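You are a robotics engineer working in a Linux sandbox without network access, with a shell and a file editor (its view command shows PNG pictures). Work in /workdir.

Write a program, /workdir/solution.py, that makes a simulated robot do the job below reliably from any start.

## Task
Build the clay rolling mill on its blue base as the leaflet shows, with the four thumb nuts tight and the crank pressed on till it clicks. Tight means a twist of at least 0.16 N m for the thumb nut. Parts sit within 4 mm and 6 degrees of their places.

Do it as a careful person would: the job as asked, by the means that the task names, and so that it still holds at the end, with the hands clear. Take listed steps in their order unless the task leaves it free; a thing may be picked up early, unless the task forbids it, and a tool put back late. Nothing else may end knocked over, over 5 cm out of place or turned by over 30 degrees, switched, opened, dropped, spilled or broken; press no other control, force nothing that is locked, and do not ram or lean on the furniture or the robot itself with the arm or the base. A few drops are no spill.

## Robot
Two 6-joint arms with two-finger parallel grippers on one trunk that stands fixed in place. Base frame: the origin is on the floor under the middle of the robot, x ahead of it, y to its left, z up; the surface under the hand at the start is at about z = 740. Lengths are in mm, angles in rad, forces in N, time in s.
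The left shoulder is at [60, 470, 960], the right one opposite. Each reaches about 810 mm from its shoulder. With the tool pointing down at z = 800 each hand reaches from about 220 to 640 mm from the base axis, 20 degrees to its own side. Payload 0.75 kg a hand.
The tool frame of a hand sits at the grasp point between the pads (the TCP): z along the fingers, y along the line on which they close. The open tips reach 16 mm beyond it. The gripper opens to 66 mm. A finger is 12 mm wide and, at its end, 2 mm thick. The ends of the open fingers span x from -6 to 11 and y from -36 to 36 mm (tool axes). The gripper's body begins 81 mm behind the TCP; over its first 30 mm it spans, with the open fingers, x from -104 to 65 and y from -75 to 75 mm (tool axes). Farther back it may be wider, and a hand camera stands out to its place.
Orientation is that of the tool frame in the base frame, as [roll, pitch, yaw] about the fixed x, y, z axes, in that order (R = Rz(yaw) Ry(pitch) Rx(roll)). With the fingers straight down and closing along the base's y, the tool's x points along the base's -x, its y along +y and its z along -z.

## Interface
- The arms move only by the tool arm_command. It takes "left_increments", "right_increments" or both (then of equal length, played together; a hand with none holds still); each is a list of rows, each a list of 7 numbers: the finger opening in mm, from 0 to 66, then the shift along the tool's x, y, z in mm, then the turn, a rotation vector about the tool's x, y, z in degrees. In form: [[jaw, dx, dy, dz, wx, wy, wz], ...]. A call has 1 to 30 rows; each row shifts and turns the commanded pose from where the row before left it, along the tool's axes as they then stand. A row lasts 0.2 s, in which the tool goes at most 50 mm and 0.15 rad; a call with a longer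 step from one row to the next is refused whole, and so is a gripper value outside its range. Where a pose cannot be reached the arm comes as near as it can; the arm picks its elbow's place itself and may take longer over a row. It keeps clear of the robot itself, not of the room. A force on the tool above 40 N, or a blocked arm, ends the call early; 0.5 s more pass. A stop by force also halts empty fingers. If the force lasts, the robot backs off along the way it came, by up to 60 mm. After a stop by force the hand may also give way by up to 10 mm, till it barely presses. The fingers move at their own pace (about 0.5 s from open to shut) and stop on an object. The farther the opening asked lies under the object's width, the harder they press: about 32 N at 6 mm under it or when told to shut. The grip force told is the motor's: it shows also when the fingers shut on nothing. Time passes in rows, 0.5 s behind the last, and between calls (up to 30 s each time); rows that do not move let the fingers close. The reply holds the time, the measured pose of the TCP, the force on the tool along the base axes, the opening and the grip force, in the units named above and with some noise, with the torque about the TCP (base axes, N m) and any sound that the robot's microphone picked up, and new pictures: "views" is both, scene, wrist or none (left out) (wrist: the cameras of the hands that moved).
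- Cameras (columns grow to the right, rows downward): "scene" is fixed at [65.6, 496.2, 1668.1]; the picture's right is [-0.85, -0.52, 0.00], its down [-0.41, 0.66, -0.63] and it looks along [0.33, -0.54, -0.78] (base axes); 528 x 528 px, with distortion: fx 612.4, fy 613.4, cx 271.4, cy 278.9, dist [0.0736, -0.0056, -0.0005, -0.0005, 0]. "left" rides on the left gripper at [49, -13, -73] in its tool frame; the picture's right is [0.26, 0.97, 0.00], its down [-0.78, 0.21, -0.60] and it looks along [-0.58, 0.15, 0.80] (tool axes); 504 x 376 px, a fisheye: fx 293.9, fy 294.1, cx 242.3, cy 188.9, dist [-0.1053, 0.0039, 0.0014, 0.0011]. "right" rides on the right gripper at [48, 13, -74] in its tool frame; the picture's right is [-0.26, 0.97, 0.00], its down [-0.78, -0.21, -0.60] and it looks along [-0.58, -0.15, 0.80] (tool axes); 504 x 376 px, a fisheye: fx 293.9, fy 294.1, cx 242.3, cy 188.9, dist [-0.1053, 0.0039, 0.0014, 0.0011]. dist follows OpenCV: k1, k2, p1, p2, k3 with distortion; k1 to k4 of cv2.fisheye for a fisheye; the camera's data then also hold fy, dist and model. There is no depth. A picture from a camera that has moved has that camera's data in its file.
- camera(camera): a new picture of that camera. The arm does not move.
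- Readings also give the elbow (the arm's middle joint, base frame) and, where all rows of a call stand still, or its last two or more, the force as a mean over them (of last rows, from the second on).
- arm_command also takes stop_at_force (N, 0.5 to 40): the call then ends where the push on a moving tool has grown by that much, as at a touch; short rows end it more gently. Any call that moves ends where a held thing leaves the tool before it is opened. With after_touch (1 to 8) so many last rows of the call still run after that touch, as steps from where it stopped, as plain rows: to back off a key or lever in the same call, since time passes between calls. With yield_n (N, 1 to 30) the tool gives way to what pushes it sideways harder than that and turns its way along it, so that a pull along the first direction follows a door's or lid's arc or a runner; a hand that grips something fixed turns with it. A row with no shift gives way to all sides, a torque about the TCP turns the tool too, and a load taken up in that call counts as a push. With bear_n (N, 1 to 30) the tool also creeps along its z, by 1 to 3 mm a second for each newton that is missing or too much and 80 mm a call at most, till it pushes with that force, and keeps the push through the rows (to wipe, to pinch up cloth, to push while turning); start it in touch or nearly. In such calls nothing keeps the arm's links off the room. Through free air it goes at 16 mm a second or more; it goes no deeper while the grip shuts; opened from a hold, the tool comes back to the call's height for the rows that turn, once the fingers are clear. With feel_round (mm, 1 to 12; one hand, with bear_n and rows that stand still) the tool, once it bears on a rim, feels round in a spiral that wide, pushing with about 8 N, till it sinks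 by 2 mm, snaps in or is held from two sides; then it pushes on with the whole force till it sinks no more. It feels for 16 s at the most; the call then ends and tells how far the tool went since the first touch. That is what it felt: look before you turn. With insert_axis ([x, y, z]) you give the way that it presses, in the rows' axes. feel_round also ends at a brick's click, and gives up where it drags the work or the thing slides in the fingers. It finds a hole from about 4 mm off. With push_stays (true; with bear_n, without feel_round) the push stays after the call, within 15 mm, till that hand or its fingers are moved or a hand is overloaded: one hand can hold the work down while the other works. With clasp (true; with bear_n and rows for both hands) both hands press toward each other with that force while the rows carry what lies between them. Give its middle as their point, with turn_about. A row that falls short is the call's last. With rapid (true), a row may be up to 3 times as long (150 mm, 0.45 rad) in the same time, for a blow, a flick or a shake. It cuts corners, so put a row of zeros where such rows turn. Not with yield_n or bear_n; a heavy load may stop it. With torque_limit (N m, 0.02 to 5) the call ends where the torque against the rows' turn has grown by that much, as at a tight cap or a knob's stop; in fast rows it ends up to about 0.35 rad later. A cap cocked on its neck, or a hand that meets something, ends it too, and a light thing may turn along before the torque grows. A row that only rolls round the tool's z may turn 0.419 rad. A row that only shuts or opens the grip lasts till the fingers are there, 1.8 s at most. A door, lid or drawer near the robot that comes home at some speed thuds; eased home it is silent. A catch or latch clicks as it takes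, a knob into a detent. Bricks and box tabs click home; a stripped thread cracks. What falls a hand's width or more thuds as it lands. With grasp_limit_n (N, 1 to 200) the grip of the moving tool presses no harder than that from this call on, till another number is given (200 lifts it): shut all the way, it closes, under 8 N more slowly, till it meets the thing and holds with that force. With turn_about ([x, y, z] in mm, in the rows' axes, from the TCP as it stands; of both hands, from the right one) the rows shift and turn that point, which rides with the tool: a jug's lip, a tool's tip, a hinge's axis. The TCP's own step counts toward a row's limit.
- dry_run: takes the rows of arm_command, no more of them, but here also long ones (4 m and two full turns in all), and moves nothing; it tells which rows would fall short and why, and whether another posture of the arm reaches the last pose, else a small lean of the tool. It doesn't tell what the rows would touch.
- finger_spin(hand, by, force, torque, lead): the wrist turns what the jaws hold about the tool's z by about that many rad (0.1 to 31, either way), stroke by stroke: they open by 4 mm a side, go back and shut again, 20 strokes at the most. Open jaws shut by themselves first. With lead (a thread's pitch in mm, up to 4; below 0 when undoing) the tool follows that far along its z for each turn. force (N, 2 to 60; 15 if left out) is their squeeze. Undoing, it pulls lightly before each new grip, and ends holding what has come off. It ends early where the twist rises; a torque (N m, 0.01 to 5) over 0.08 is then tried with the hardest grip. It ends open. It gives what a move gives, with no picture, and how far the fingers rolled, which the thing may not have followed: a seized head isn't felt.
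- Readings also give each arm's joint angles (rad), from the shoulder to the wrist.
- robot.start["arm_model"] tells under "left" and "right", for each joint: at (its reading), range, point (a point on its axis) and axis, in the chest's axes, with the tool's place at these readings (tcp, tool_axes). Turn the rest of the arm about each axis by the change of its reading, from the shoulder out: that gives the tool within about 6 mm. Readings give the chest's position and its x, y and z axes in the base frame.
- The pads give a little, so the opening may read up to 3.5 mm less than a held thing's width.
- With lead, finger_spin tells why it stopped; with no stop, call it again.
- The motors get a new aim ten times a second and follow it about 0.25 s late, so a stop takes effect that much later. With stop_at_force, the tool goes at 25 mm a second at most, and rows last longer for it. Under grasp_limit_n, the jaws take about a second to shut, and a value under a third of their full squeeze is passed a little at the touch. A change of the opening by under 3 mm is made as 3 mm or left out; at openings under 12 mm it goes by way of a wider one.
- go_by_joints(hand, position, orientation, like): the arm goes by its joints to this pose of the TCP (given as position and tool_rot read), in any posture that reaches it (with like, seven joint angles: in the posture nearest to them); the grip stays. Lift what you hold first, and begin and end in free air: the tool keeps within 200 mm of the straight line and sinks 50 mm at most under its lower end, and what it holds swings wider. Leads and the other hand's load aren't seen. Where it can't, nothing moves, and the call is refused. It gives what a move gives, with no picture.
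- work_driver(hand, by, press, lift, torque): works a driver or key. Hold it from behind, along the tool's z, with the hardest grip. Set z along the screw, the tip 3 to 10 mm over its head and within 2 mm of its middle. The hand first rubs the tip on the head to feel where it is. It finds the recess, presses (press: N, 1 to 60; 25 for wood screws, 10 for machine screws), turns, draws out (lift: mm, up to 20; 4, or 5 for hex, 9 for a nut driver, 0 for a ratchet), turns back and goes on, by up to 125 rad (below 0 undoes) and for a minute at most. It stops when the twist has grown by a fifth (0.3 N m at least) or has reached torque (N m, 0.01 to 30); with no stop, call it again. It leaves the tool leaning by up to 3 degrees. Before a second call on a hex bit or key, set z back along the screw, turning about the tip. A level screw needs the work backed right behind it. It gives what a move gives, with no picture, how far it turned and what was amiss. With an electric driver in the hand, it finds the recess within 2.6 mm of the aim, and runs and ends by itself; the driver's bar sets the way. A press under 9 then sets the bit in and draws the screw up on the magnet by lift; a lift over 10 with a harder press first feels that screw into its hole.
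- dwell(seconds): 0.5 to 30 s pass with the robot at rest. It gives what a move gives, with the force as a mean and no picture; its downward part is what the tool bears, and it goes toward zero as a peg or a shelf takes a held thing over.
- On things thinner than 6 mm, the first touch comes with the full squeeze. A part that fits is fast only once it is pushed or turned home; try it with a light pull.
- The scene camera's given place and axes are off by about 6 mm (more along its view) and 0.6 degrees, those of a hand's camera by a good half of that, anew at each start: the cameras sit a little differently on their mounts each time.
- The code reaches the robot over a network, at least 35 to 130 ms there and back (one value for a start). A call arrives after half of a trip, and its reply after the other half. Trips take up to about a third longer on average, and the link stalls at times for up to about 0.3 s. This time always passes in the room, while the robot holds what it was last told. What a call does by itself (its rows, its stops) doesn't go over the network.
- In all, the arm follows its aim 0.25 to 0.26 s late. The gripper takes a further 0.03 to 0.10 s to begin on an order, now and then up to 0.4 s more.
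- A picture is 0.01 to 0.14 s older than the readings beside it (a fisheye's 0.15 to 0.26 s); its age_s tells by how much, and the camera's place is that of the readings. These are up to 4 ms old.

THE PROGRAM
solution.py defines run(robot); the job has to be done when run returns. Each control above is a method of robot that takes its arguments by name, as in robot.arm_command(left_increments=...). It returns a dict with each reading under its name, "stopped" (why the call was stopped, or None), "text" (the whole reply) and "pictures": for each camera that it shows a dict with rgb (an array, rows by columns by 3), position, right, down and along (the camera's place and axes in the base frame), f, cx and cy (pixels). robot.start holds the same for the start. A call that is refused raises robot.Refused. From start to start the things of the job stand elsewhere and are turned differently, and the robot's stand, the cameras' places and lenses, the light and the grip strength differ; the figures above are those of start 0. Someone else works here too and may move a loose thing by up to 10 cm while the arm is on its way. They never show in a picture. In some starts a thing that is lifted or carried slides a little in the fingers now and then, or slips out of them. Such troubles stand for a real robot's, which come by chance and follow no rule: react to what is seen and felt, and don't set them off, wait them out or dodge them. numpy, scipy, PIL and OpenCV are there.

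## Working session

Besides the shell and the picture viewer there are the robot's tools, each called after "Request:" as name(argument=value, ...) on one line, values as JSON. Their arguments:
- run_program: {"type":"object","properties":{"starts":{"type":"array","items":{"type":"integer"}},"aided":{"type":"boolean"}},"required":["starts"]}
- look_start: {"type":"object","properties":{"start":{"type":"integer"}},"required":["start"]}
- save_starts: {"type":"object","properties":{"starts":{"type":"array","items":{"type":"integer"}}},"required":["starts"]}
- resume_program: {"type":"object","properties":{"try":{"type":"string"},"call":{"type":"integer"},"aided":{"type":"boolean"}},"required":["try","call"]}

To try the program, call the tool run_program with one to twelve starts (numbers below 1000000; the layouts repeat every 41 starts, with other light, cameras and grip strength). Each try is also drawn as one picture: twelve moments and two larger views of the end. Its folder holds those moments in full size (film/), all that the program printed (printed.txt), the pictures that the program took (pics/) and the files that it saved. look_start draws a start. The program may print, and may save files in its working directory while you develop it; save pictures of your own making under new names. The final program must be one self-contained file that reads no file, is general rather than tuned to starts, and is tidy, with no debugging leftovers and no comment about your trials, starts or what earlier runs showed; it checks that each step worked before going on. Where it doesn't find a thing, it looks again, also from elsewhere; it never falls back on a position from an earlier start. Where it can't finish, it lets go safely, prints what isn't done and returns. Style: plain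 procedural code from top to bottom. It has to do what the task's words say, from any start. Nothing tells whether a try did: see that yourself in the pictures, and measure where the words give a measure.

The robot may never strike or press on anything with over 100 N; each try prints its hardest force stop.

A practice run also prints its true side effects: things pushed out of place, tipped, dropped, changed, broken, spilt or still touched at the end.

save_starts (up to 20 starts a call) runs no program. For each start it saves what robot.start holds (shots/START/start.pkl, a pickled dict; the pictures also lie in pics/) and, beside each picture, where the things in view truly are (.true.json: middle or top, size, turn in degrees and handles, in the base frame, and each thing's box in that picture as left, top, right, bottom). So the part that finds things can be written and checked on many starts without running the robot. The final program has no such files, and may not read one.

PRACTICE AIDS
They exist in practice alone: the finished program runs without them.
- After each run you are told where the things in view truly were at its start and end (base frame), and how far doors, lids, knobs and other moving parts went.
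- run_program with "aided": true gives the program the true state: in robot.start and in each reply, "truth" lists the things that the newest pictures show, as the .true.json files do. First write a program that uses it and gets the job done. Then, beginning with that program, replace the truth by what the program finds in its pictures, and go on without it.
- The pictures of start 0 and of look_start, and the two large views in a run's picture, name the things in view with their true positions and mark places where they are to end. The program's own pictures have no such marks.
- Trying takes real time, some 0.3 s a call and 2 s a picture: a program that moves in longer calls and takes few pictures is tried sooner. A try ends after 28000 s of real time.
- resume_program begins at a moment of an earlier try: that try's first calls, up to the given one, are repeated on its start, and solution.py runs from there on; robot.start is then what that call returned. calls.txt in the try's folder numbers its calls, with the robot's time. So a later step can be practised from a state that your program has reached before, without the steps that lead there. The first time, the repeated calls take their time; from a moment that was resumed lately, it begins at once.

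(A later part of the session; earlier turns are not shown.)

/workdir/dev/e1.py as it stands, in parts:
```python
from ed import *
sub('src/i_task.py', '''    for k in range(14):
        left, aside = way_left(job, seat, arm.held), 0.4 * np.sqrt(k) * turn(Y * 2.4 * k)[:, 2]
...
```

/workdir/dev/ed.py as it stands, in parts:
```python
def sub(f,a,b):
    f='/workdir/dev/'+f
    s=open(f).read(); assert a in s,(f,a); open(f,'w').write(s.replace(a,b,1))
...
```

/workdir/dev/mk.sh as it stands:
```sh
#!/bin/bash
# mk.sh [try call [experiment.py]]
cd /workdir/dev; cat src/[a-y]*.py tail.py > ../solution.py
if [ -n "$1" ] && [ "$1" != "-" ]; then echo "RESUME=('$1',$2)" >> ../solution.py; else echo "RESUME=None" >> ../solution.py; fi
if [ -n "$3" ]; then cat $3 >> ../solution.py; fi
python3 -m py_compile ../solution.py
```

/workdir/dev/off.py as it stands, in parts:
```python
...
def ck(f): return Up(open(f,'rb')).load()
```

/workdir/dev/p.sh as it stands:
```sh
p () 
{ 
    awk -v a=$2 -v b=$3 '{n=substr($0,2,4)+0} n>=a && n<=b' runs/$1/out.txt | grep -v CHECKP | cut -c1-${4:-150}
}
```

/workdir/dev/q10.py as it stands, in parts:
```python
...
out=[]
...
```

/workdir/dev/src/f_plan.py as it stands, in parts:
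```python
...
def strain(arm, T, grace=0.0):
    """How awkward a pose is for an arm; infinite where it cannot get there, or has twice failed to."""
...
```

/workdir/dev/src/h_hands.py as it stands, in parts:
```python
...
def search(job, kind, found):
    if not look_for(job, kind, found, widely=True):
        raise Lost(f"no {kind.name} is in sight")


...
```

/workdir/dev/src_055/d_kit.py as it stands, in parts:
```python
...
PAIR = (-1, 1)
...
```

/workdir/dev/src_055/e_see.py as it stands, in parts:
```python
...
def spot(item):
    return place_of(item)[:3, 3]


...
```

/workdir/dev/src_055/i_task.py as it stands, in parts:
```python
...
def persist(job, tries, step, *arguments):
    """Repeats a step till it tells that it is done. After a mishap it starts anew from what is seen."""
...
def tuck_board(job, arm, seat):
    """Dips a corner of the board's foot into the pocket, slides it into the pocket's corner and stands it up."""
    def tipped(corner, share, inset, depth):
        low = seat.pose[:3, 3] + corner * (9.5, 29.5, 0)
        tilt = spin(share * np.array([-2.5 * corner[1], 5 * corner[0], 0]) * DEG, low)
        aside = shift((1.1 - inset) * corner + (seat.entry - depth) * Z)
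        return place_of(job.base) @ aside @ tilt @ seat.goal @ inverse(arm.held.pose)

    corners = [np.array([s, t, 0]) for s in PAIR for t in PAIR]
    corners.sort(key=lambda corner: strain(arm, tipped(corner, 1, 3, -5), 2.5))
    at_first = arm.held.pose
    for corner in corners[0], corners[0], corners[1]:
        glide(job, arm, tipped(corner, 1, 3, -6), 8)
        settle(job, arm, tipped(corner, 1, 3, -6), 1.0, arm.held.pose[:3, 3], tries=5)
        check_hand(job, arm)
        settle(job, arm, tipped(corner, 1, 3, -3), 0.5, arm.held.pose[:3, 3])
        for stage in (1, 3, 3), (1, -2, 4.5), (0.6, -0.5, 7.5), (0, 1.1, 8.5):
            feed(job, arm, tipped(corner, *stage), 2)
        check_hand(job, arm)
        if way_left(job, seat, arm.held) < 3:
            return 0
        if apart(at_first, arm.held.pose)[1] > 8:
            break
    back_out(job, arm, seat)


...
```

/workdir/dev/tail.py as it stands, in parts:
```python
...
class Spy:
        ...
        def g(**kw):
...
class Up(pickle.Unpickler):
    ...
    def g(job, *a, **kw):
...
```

```bash
cd /workdir; . dev/p.sh; p 059_start88 205 345 170 | grep -v settle | sed 's/  */ /g' | head -70
```

```text
[ 205] feed [334.5 19.5 793.2] miss [-0.4 0.4 -0.4] [-0.1 0.1 0.1] F [-5.7 10.7 4.5]
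[ 207] grip l 44 gap 44.0 force 0.0
[ 210] look l gap44.0 bas69:0.9/0.9/s0.9 idl92:1.0/1.0/s1.6 bea79:0.9/1.0/s1.3 bea114:1.0/1.0/s2.2
[ 210] SEATED idle roller seen True [ 0.2 -0.2 0.6 1. -0. -0.2]
[ 210] fill_seat seat:feed board[45. 0. 8.]
[ 210] take feed board#70@[566. -98. 740.] way(right c5.8 lean30 at[ 0. -48.2 70. ] jaw66)
[ 215] look r gap66.0 fee70:1.0/1.0/s0.9 spa94:1.0/1.0/s1.2
[ 217] look r gap66.0 spa94:1.0/1.0/s1.1
[ 217] TROUBLE the feed board is not where it was
[ 217] fill_seat seat:feed board[45. 0. 8.]
[ 217] take feed board#115@[ 595. -253. 740.] way(right c3.1 lean-20 at[ 0. 0. 65.5] jaw66)
[ 220] look r gap66.0 bas69:1.0/1.0/s1.0 fee115:1.0/1.0/s0.3 spa94:1.0/0.9/s1.5 cra117:1.0/0.8/s0.9
[ 222] look r gap66.0 fee115:1.0/1.0/s0.8 spa94:1.0/0.9/s1.7
[ 227] grip r 0 gap 51.1 force 31.7
[ 229] look r gap51.1 spa94:1.0/0.9/s0.8 fee115:1.0/1.0/s0.6 HELD [-24. 0.2 61.2]
[ 229] fit_part right seat:feed board[45. 0. 8.]
[ 233] look r gap51.1 bas69:0.7/1.0/s1.0 idl92:1.0/0.9/s1.8 fee115:1.0/1.0/s0.3 bea79:0.9/1.0/s0.5 bea114:1.0/1.0/s0.8 HELD [-24. 0.2 61.3]
[ 235] look r gap51.1 bas69:1.0/1.0/s0.7 thu83:1.0/1.0/s1.0 idl92:0.9/0.9/s2.3 fee115:1.0/1.0/s0.9 bea79:0.9/1.0/s1.2 HELD [-23.9 0.1 61.4]
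[ 237] feed [377.5 19.5 820.9] miss [ 0.7 -0.1 0.2] [ 0.1 0.1 -0.2] F [5. 4.1 8.7]
[ 240] feed [372.5 14.5 819.4] miss [-2.3 -0.6 -2.3] [-0.5 0.9 0.1] F [ 1.1 -2.5 4.6]
[ 241] feed [376.3 17.2 815.7] miss [-1.7 0.2 -0.7] [-0.1 0.3 0.1] F [-11.6 -16.6 1.7]
[ 242] feed [381.4 20.6 813.5] miss [-0.8 1. -0.8] [-0.2 0. -0. ] F [-14.4 -19.5 3. ]
[ 243] look r gap51.1 thu83:1.0/1.0/s0.8 idl92:0.8/0.9/s1.4 fee115:1.0/1.0/s1.7 bea79:1.0/1.0/s0.9 HELD [-22.9 0.2 61.9]
[ 243] lower_part right seat:feed board[45. 0. 8.] 0
[ 245] grip r 64 gap 64.2 force 0.1
[ 248] look r gap64.2 bas69:0.8/1.0/s1.3 idl92:0.9/1.0/s1.0 fee115:1.0/1.0/s0.7 bea79:1.0/1.0/s1.7 bea114:1.0/1.0/s1.7
[ 248] SEATED feed board seen True [-0.4 0. -0.4 0.2 0. 0.1]
[ 248] fill_seat seat:feed board[-45. 0. 8.]
[ 251] look r gap64.2 
[ 251] examine [553.1 -15.2 755. ]
[ 254] look r gap64.2 bas69:0.8/1.0/s1.0 fee115:0.9/1.0/s1.6
[ 259] look l gap66.0 bas69:0.9/0.9/s1.3 thu86:1.0/1.0/s0.6 thu99:1.0/0.9/s0.9 fee115:0.9/1.0/s1.6
[ 264] look r gap64.2 thu83:1.0/1.0/s1.1
[ 264] FALLEN feed board [553. -15. 755.] feed board#185@[558. -50. 749.]up[-0.9 -0. 0.3]v0.0 [(11.1, 3, 0), (11.1, 3, 0), (11.1, 3, 0), (10.7, 3, 1)]
[ 264] examine [694. -70.5 755. ]
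[ 267] look r gap64.2 fee185:1.0/1.0/s2.4
[ 270] look r gap64.2 fee185:1.0/0.9/s1.6 thu86:1.0/1.0/s1.1
[ 275] look l gap66.0 fee185:1.0/1.0/s1.4 thu86:1.0/1.0/s1.3
[ 275] FALLEN feed board [694. -70. 755.] None [(2.0, -9, 1), (1.8, 9, 1), (0.0, 10, 0), (0.0, 9, 1)]
[ 275] move_part move(feed board#185@[558. -50. 748.]up[-0.9 -0. 0.3]v0.0 c8.7 to [340. 180. 740.])
[ 275] take feed board#185@[558. -50. 748.]up[-0.9 -0. 0.3]v0.0 way(left c5.8 lean60 at[-20.2 48.2 73.6] jaw21.7)
[ 278] look l gap21.7 bas69:0.8/0.8/s2.1 fee185:1.0/0.9/s2.8 thu86:1.0/1.0/s1.3 fee115:0.9/0.9/s3.7
[ 280] look l gap21.7 bas69:0.8/0.8/s0.8 fee185:1.0/0.9/s3.0 fee115:1.0/0.8/s1.0
[ 291] grip l 0 gap 7.1 force 32.0
[ 293] look l gap7.1 bas69:0.8/1.0/s0.9 fee115:0.9/0.9/s2.8 fee185:1.0/0.9/s2.1 HELD [10.3 46.8 76.5]
[ 293] set_down left [340. 180. 740.]
[ 296] look l gap7.1 spa77:1.0/0.9/s2.3 fee185:0.9/1.0/s1.5 HELD [10. 47. 77.]
[ 299] feed [291.8 155.7 813. ] miss [-0.2 0.4 -0.7] [ 0.4 0.3 -0.2] F [-2.6 -0.1 10.3]
[ 300] grip l 17.7 gap 18.0 force 0.2
[ 302] look l gap18.0 bas69:0.9/0.9/s1.6 fee185:0.9/1.0/s1.3 bea79:1.0/0.9/s1.0
[ 302] fill_seat seat:feed board[-45. 0. 8.]
[ 302] take feed board#185@[342. 179. 740.]up[ 0. -0. 1.]v0.0 way(left c0.8 lean0 at[ 0. 0. 65.5] jaw66)
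[ 305] look l gap66.0 bas69:0.7/0.8/s1.7 fee185:1.0/1.0/s2.1 idl92:0.9/1.0/s3.2 bea79:1.0/1.0/s1.6
[ 307] look l gap66.0 fee185:1.0/1.0/s1.2 spa77:1.0/0.9/s0.8 idl92:0.8/0.9/s1.0 bea79:1.0/0.9/s1.5
[ 309] grip l 0 gap 51.1 force 32.2
[ 311] look l gap51.1 bas69:1.0/0.8/s2.1 spa77:1.0/0.9/s0.8 idl92:0.8/0.8/s0.9 fee115:1.0/0.9/s1.3 fee185:1.0/0.9/s0.6 bea79:1.0/0.9/s1.8 HELD [-0.3 -0. 65. ]
[ 311] fit_part left seat:feed board[-45. 0. 8.]
[ 314] look l gap51.1 idl92:0.9/1.0/s1.3 fee115:1.0/1.0/s2.0 fee185:0.8/1.0/s0.6 bea79:0.6/1.0/s2.9 HELD [-0.1 -0.1 64.9]
[ 316] look l gap51.1 idl92:0.9/1.0/s0.8 fee115:1.0/1.0/s1.7 fee185:0.9/1.0/s0.2 bea79:0.7/1.0/s2.3 HELD [-0.2 -0.1 64.9]
[ 319] feed [287.7 18.5 819.9] miss [ 1. -0.3 -0.4] [-0.1 0.1 -0.1] F [-1.8 3.8 6.5]
[ 320] feed [282.7 13.5 818.4] miss [-2.6 -2.3 -0.4] [-0.4 0.2 -0.2] F [-5.5 20.2 1.5]
[ 321] feed [286.5 16.1 814.7] miss [-1.2 -1.5 0.9] [-0.3 0.1 -0. ] F [-1. 1.7 3.7]
[ 322] feed [291.5 19.5 812.6] miss [-0. 0.1 0.7] [-0.3 0.3 0.1] F [ 4.7 -11.4 9. ]
[ 323] look l gap51.1 idl92:0.8/0.9/s0.8 fee115:1.0/1.0/s1.5 fee185:0.9/1.0/s1.0 bea79:1.0/1.0/s2.1 HELD [-0.7 -0.1 64.8]
[ 323] lower_part left seat:feed board[-45. 0. 8.] 0
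[ 325] grip l 58 gap 58.0 force 0.0
[ 328] look l gap58.0 bas69:0.6/0.9/s2.0 idl92:0.8/1.0/s3.6 fee115:1.0/1.0/s1.7 fee185:0.9/1.0/s0.8 bea79:1.0/0.9/s2.1 bea114:1.0/1.0/s0.5
[ 328] SEATED feed board seen True [-0. -0.3 -0.9 -0.3 -0. -0. ]
[ 328] fill_seat seat:spacer[ 0. 66.2 46. ]
[ 328] take spacer#77@[372. 294. 740.] way(left c0.8 lean0 at[ 0. 0. 38.] jaw34)
```

```bash
cd /workdir; cat > dev/q24.py <<'E'
import glob,re,collections
S=collections.defaultdict(list)
for f in sorted(glob.glob('/workdir/runs/0[45][0-9]_start*/out.txt')):
    if int(f.split('/')[3][:3])<47: continue
    L=[l for l in open(f) if 'CHECKP' not in l]
    for i,l in enumerate(L):
        m=re.search(r'take (.*?)#.*lean(-?\d+) at\[(.*?)\]',l)
        if not m: continue
        at=tuple(abs(round(float(v))) for v in m[3].split());mode=None;res='?';n=0
        for k in L[i+1:]:
            if 'fit_part' in k: mode='fit'
            if 'set_down' in k and mode is None: mode='move'
            if ' feed [' in k: n+=1
            if 'TROUBLE' in k: res=k.split('TROUBLE')[1].strip().replace(m[1],'');break
            if 'SEATED' in k or 'fill_seat' in k: res='ok';break
        if mode and m[1]=='feed board': S[(mode,at)].append((res if res!='ok' else f'ok{n//4}',f.split('/')[3],int(m[2])))
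for k,v in sorted(S.items()):
    print(k,dict(collections.Counter(r[0] for r in v)))
    print('    ',[(r[1],r[2]) for r in v if not r[0].startswith('ok') and 'slip' not in r[0]])
E
python3 dev/q24.py
```

```text
('fit', (0, 0, 66)) {'ok1': 78, 'ok2': 2, 'the  slipped out of the fingers': 1, 'ok3': 4}
     []
('fit', (0, 25, 66)) {'ok1': 8, 'the  slipped out of the fingers': 1}
     []
('fit', (0, 48, 70)) {'ok3': 3, 'ok1': 28, 'the  does not go in': 6, 'ok2': 3}
     [('052_start41', 10), ('053_start56', 30), ('054_start62', 20), ('055_start79', 20), ('059_start82', 10), ('059_start93', 0)]
('move', (0, 0, 66)) {'ok0': 6}
     []
('move', (0, 48, 74)) {'ok0': 10}
     []
('move', (20, 48, 74)) {'ok0': 1}
     []
('move', (22, 48, 72)) {'ok0': 1}
     []
('move', (24, 48, 68)) {'ok0': 1}
     []
('move', (25, 50, 60)) {'ok0': 1}
     []
```

```bash
cd /workdir; cat > dev/q25.py <<'E'
exec(open('/workdir/dev/off.py').read())
import re,collections,os
rows=[]
for f in sorted(glob.glob('/workdir/runs/05[0-9]_start*/out.txt')):
    L=[l for l in open(f) if 'CHECKP' not in l]
    for i,l in enumerate(L):
        m=re.search(r'take feed board#.*lean(-?\d+) at\[(.*?)\]',l)
        if not m or abs(abs(float(m[2].split()[1]))-48.2)>.1 or float(m[2].split()[2])!=70: continue
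        F=[];res=None;c=None
        for k in L[i+1:]:
            if 'fit_part' in k: c=int(k[1:5]);sx=np.sign(float(k.split('[')[2].split()[0]))
            if ' feed [' in k: F.append([[float(v) for v in g.split()] for g in re.findall(r'\[([-\d. ]+)\]',k[6:])])
            if 'TROUBLE' in k: res='FAIL';break
            if 'SEATED' in k or 'fill_seat' in k: res='ok';break
        if c is None or len(F)<4: continue
        try: job=ck(os.path.dirname(f)+f'/ck_{c}.pkl')
        except Exception as e: continue
        by=spot(job.base)[1]
        for j in range(0,len(F)-3,4):
            d=np.sign(np.array(F[j+1][0])-F[j][0])[:2];side=np.sign(F[j+3][0][1]-by)
            ok=res=='ok' and j+8>len(F)
            rows.append((ok,'near' if side==d[1] else 'far',int(d[0]),int(side),int(sx),int(m[1]),f.split('/')[3],F[j][1],F[j+1][1],F[j+3][1]))
for r in sorted(rows,key=lambda r:(r[1],r[0])): print(*r)
E
python3 dev/q25.py | cut -c1-130
```

```text
False far -1 -1 -1 10 052_start41 [0.1, 0.3, 0.7] [-4.0, 3.8, -1.7] [0.6, 0.5, -0.5]
False far -1 -1 -1 10 052_start41 [-0.1, -0.4, -0.4] [-4.2, 2.9, -2.3] [-2.8, -0.8, -6.8]
False far -1 -1 -1 10 052_start41 [-0.7, -1.8, -1.2] [-3.8, 2.2, -3.2] [-2.2, -0.8, -7.4]
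False far -1 -1 1 30 052_start48 [-0.1, -0.5, 1.1] [-5.1, 3.8, -0.8] [-3.8, -1.7, -7.5]
False far -1 1 1 10 053_start53 [-0.8, 0.1, -0.6] [-4.0, -3.4, -1.4] [-2.7, 0.9, -7.5]
False far 1 -1 1 30 053_start56 [-0.5, 0.3, -0.6] [2.5, -1.6, -2.2] [0.2, 0.3, -0.9]
False far -1 -1 -1 20 054_start62 [-1.1, -0.4, -0.8] [-4.9, 2.1, -1.7] [-2.7, -0.2, -4.9]
False far -1 -1 -1 20 054_start62 [0.1, -1.2, -1.0] [-3.9, 2.0, -2.4] [-2.5, -1.5, -6.8]
False far -1 -1 -1 20 055_start78 [0.0, 0.2, -0.6] [-4.7, 2.2, -1.8] [-2.0, -0.9, -7.5]
False far -1 -1 -1 20 055_start78 [-1.4, -0.4, -0.8] [-5.0, 2.0, -2.6] [-2.0, -0.6, -7.0]
False far -1 1 1 20 055_start79 [-0.4, -0.4, -0.4] [-4.5, -3.2, -1.5] [-2.3, 1.3, -7.4]
False far -1 -1 -1 20 055_start79 [0.1, -0.4, -0.6] [-4.3, 2.7, -2.1] [-3.1, -0.2, -6.0]
False far -1 -1 -1 20 055_start79 [-0.5, -0.6, -1.2] [-4.3, 2.0, -2.8] [-3.1, -1.6, -6.8]
False far -1 -1 -1 10 059_start82 [-0.7, 1.3, -0.9] [-4.1, 2.6, -2.7] [-1.8, -0.7, -7.8]
False far -1 -1 -1 10 059_start82 [-0.8, -0.9, 0.1] [-4.4, 2.4, -2.5] [-1.0, 0.2, -6.5]
False far -1 -1 1 0 059_start93 [-0.6, 0.4, 0.7] [-5.4, 3.2, -0.8] [-3.4, 1.6, -4.7]
True far -1 -1 -1 0 052_start44 [0.7, -1.2, 0.8] [-3.5, 1.9, 0.0] [0.2, 0.4, -0.1]
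True far -1 -1 1 20 052_start46 [-0.0, 0.4, -0.6] [-2.8, 3.3, 0.4] [-0.4, 0.1, 0.2]
True far -1 -1 1 30 052_start47 [1.1, -0.4, 0.6] [-3.3, 2.1, 1.1] [0.3, -0.3, 0.2]
True far -1 -1 1 30 052_start48 [0.6, -0.3, -0.3] [-3.1, 2.5, 0.8] [0.0, -0.5, -0.1]
True far 1 -1 -1 30 052_start48 [-0.8, 0.5, -0.5] [3.3, 2.3, 1.4] [0.9, 0.1, -0.4]
True far -1 -1 1 30 053_start51 [1.3, -1.2, 0.5] [-2.8, 1.7, 0.6] [-0.2, -1.1, 0.3]
True far -1 -1 1 0 053_start52 [0.8, 0.1, -0.3] [-2.7, 3.0, -0.3] [-0.8, -0.2, 0.2]
True far -1 1 1 10 053_start53 [0.1, -0.9, -0.3] [-3.3, -2.5, 0.4] [0.1, 0.7, 0.5]
True far 1 -1 1 30 053_start56 [-0.1, -0.4, -0.6] [3.1, 2.2, 0.7] [0.4, 0.3, -0.4]
True far -1 -1 -1 0 053_start56 [0.7, 0.6, -1.0] [-3.4, 2.8, 0.5] [-0.1, -0.2, -0.6]
True far -1 -1 -1 20 054_start62 [1.1, -0.2, 0.0] [-3.5, 2.2, 1.2] [-0.1, 0.1, 0.2]
True far -1 -1 1 30 054_start64 [0.6, -0.6, 0.0] [-2.7, 2.7, 1.2] [0.3, -1.0, -0.5]
True far -1 -1 1 20 054_start65 [1.6, 0.4, -0.5] [-3.1, 1.8, -0.8] [-0.6, -0.2, -0.1]
True far -1 -1 1 30 054_start67 [-0.7, 0.2, -0.9] [-1.7, 2.4, 0.8] [1.0, -0.4, -0.7]
True far -1 -1 1 20 054_start69 [1.6, -0.1, 0.5] [-2.8, 3.1, -0.3] [0.1, 0.2, -0.3]
True far -1 -1 -1 10 054_start69 [1.5, -0.1, 2.6] [-3.4, 3.4, 1.3] [0.3, 0.5, -0.6]
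True far -1 -1 1 20 055_start65 [1.0, -0.9, 0.6] [-2.8, 2.3, 1.4] [0.1, -0.8, 0.4]
True far 1 -1 1 30 055_start67 [0.7, 0.5, 0.3] [2.8, 3.3, -0.9] [-0.2, 0.1, -0.8]
True far -1 -1 1 0 055_start75 [0.9, 1.3, -0.5] [-3.6, 1.2, -0.2] [-0.0, -1.3, -0.9]
True far -1 -1 1 10 055_start77 [0.7, -0.3, 0.4] [-3.9, 2.5, -0.4] [-0.0, -0.7, -0.5]
True far 1 -1 -1 20 055_start78 [-0.3, -0.6, 0.2] [3.4, 1.8, 1.3] [0.8, 0.1, -0.4]
True far -1 1 1 20 055_start79 [-0.2, 0.0, 0.0] [-3.9, -3.2, 1.0] [-0.3, -0.6, 0.9]
True far -1 -1 -1 20 055_start79 [0.9, -0.1, -0.2] [-3.0, 2.6, 1.6] [-0.3, -0.8, 0.1]
True far -1 -1 -1 10 056_start0 [1.4, -0.4, -0.5] [-2.8, 2.2, -0.7] [0.7, -0.0, 0.2]
True far -1 -1 -1 10 059_start82 [1.2, -0.0, -0.3] [-2.9, 2.5, 1.1] [0.5, 1.0, 0.7]
True far -1 -1 1 20 059_start87 [2.0, -1.1, 1.7] [-3.6, 2.3, 0.2] [-0.2, -0.4, -0.7]
True far 1 -1 -1 30 059_start89 [-0.0, -0.0, -0.1] [2.8, 2.7, 1.5] [0.3, -0.1, -0.0]
True far -1 -1 1 30 059_start92 [1.2, -0.6, 0.4] [-2.8, 2.3, 1.2] [0.2, -0.7, 0.2]
True far -1 -1 1 0 059_start93 [0.6, 2.0, -0.7] [-2.8, 1.9, 0.8] [0.4, -0.8, -0.5]
True near -1 -1 -1 10 052_start41 [1.5, 0.7, -0.6] [-3.2, -0.2, -2.7] [0.4, 0.9, 0.2]
True near -1 -1 -1 0 054_start67 [0.6, 0.4, 0.3] [-4.2, -1.5, -0.9] [0.0, -0.9, 0.4]
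True near 1 -1 1 -30 059_start89 [-1.3, 0.5, 0.2] [3.3, -3.4, -0.0] [-0.3, 0.2, -0.3]
```

```bash
cd /workdir/dev; cat > /tmp/e2.py <<'E'
from ed import *
sub('src/i_task.py','''    corners = [np.array([s, t, 0]) for s in PAIR for t in PAIR]
    corners.sort(key=lambda corner: strain(arm, tipped(corner, 1, 3, -5), 2.5))
    at_first = arm.held.pose
    for corner in corners[0], corners[0], corners[1]:
''','''    corners = [np.array([s, t, 0]) for s in PAIR for t in PAIR]
    at_first, tried = arm.held.pose, []
    for _ in range(3):
        corner = min(corners, key=lambda c: strain(arm, tipped(c, 1, 3, -5), 2.5)
                     + sum(20 * (c[0] == t[0]) + 3 * (c[1] == t[1]) for t in tried))
        tried.append(corner)
''')
E
PYTHONPATH=. python3 /tmp/e2.py; sed -n '/^def tuck_board/,/^def hand_over/p' src/i_task.py; cd ..; grep CHECKP runs/059_start82/out.txt | grep -E "\[ 2[78].\]"; dev/mk.sh 059_start82 278; cat > dev/x_stop.py <<'E'

_fill2 = fill_seat
def experiment(job):
    n = sum(s.done for s in job.seats)
    persist(job, 14, fill_seat, job.seats[n])
E
dev/mk.sh 059_start82 278 x_stop.py
```

```text
def tuck_board(job, arm, seat):
    """Dips a corner of the board's foot into the pocket, slides it into the pocket's corner and stands it up."""
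    def tipped(corner, share, inset, depth):
        low = seat.pose[:3, 3] + corner * (9.5, 29.5, 0)
        tilt = spin(share * np.array([-2.5 * corner[1], 5 * corner[0], 0]) * DEG, low)
        aside = shift((1.1 - inset) * corner + (seat.entry - depth) * Z)
        return place_of(job.base) @ aside @ tilt @ seat.goal @ inverse(arm.held.pose)

    corners = [np.array([s, t, 0]) for s in PAIR for t in PAIR]
    at_first, tried = arm.held.pose, []
    for _ in range(3):
        corner = min(corners, key=lambda c: strain(arm, tipped(c, 1, 3, -5), 2.5)
                     + sum(20 * (c[0] == t[0]) + 3 * (c[1] == t[1]) for t in tried))
        tried.append(corner)
        glide(job, arm, tipped(corner, 1, 3, -6), 8)
        settle(job, arm, tipped(corner, 1, 3, -6), 1.0, arm.held.pose[:3, 3], tries=5)
        check_hand(job, arm)
        settle(job, arm, tipped(corner, 1, 3, -3), 0.5, arm.held.pose[:3, 3])
        for stage in (1, 3, 3), (1, -2, 4.5), (0.6, -0.5, 7.5), (0, 1.1, 8.5):
            feed(job, arm, tipped(corner, *stage), 2)
        check_hand(job, arm)
        if way_left(job, seat, arm.held) < 3:
            return 0
        if apart(at_first, arm.held.pose)[1] > 8:
            break
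    back_out(job, arm, seat)


def hand_over(job, arm, seat, pose):
[ 278] CHECKPOINT fill_seat clock 458 real 460
[ 288]     CHECKPOINT fit_part clock 475 real 468
```

Request:
resume_program(try="059_start82", call=278, aided=true)

```text
start 82: the program ran to its end; ended at 511 s after 41 calls; force stops 0; side effects: none; picture: runs/060_start82/film.png
truly, at the start (base frame, mm): bearing block middle [292.0, 139.0, 755.0], turned 178.0 degrees; bearing block middle [290.0, -286.0, 755.0], turned 168.0 degrees; spacer block middle [401.0, 319.0, 758.0], turned -88.0 degrees; spacer block middle [371.0, -201.0, 758.0], turned 78.0 degrees; cap block middle [309.0, 289.0, 755.0], turned 143.0 degrees; cap block middle [337.0, -55.0, 755.0], turned 106.0 degrees; idle roller middle [494.0, 278.0, 762.0], turned 165.0 degrees; drive roller middle [558.0, 250.0, 762.0], turned 164.0 degrees; feed board middle [567.0, -173.0, 775.0], turned -64.0 degrees; feed board middle [648.0, -304.0, 775.0], turned -137.0 degrees; thumb nut middle [416.0, -88.0, 749.0], turned 15.0 degrees; thumb nut middle [353.0, 101.0, 749.0], turned -135.0 degrees; thumb nut middle [412.0, 195.0, 749.0], turned -102.0 degrees; thumb nut middle [445.0, -147.0, 749.0], turned 15.0 degrees; hand crank middle [484.0, -323.0, 751.0], turned -16.0 degrees; roller rest middle [527.0, 269.0, 746.0], turned -105.0 degrees
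truly, at the end (base frame, mm): bearing block middle [335.0, 96.0, 771.0], turned -90.0 degrees; bearing block middle [335.0, -37.0, 771.0], turned 90.0 degrees; spacer block middle [401.0, 319.0, 758.0], turned -88.0 degrees; spacer block middle [371.0, -201.0, 758.0], turned 78.0 degrees; cap block middle [309.0, 289.0, 755.0], turned 143.0 degrees; cap block middle [374.0, -300.0, 755.0], turned 120.0 degrees; idle roller middle [336.0, 28.0, 785.0], turned -180.0 degrees; drive roller middle [557.0, 250.0, 762.0], turned 164.0 degrees; feed board middle [381.0, 30.0, 782.0], turned -90.0 degrees; feed board middle [291.0, 30.0, 782.0], turned -90.0 degrees; thumb nut middle [416.0, -88.0, 749.0], turned 15.0 degrees; thumb nut middle [334.0, 156.0, 749.0], turned -138.0 degrees; thumb nut middle [412.0, 195.0, 749.0], turned -102.0 degrees; thumb nut middle [445.0, -147.0, 749.0], turned 15.0 degrees; hand crank middle [484.0, -323.0, 751.0], turned -16.0 degrees; rolling mill base middle [335.0, 30.0, 803.0], turned -90.0 degrees
```

```bash
cd /workdir; grep -E "feed \[|TROUBLE|SEATED" runs/060_start82/out.txt | sed 's/  */ /g' | cut -c1-120; cp -r dev/src dev/src_060; dev/mk.sh; tail -1 solution.py
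```

```text
[ 310] feed [288.9 -15.5 828. ] miss [ 2. -0.7 0.1] [ 0.1 -0. -0.3] F [0.1 1.9 6.8]
[ 311] feed [283.9 -10.6 826.5] miss [-2.9 2.2 0.1] [ 0.3 0.1 -0.3] F [ -5.5 -16.9 5.4]
[ 312] feed [288. -13.3 822. ] miss [-0.5 0.9 0.6] [ 0.1 -0.1 0.1] F [2.4 3.8 6.7]
[ 313] feed [293.4 -16.8 818.6] miss [ 0.8 -0.1 0.3] [ 0. 0. -0.2] F [1.3 3.8 7.8]
[ 319] SEATED feed board seen True [ 0.2 -0.2 -0.3 -0.2 -0. 0.1]
RESUME=None
```

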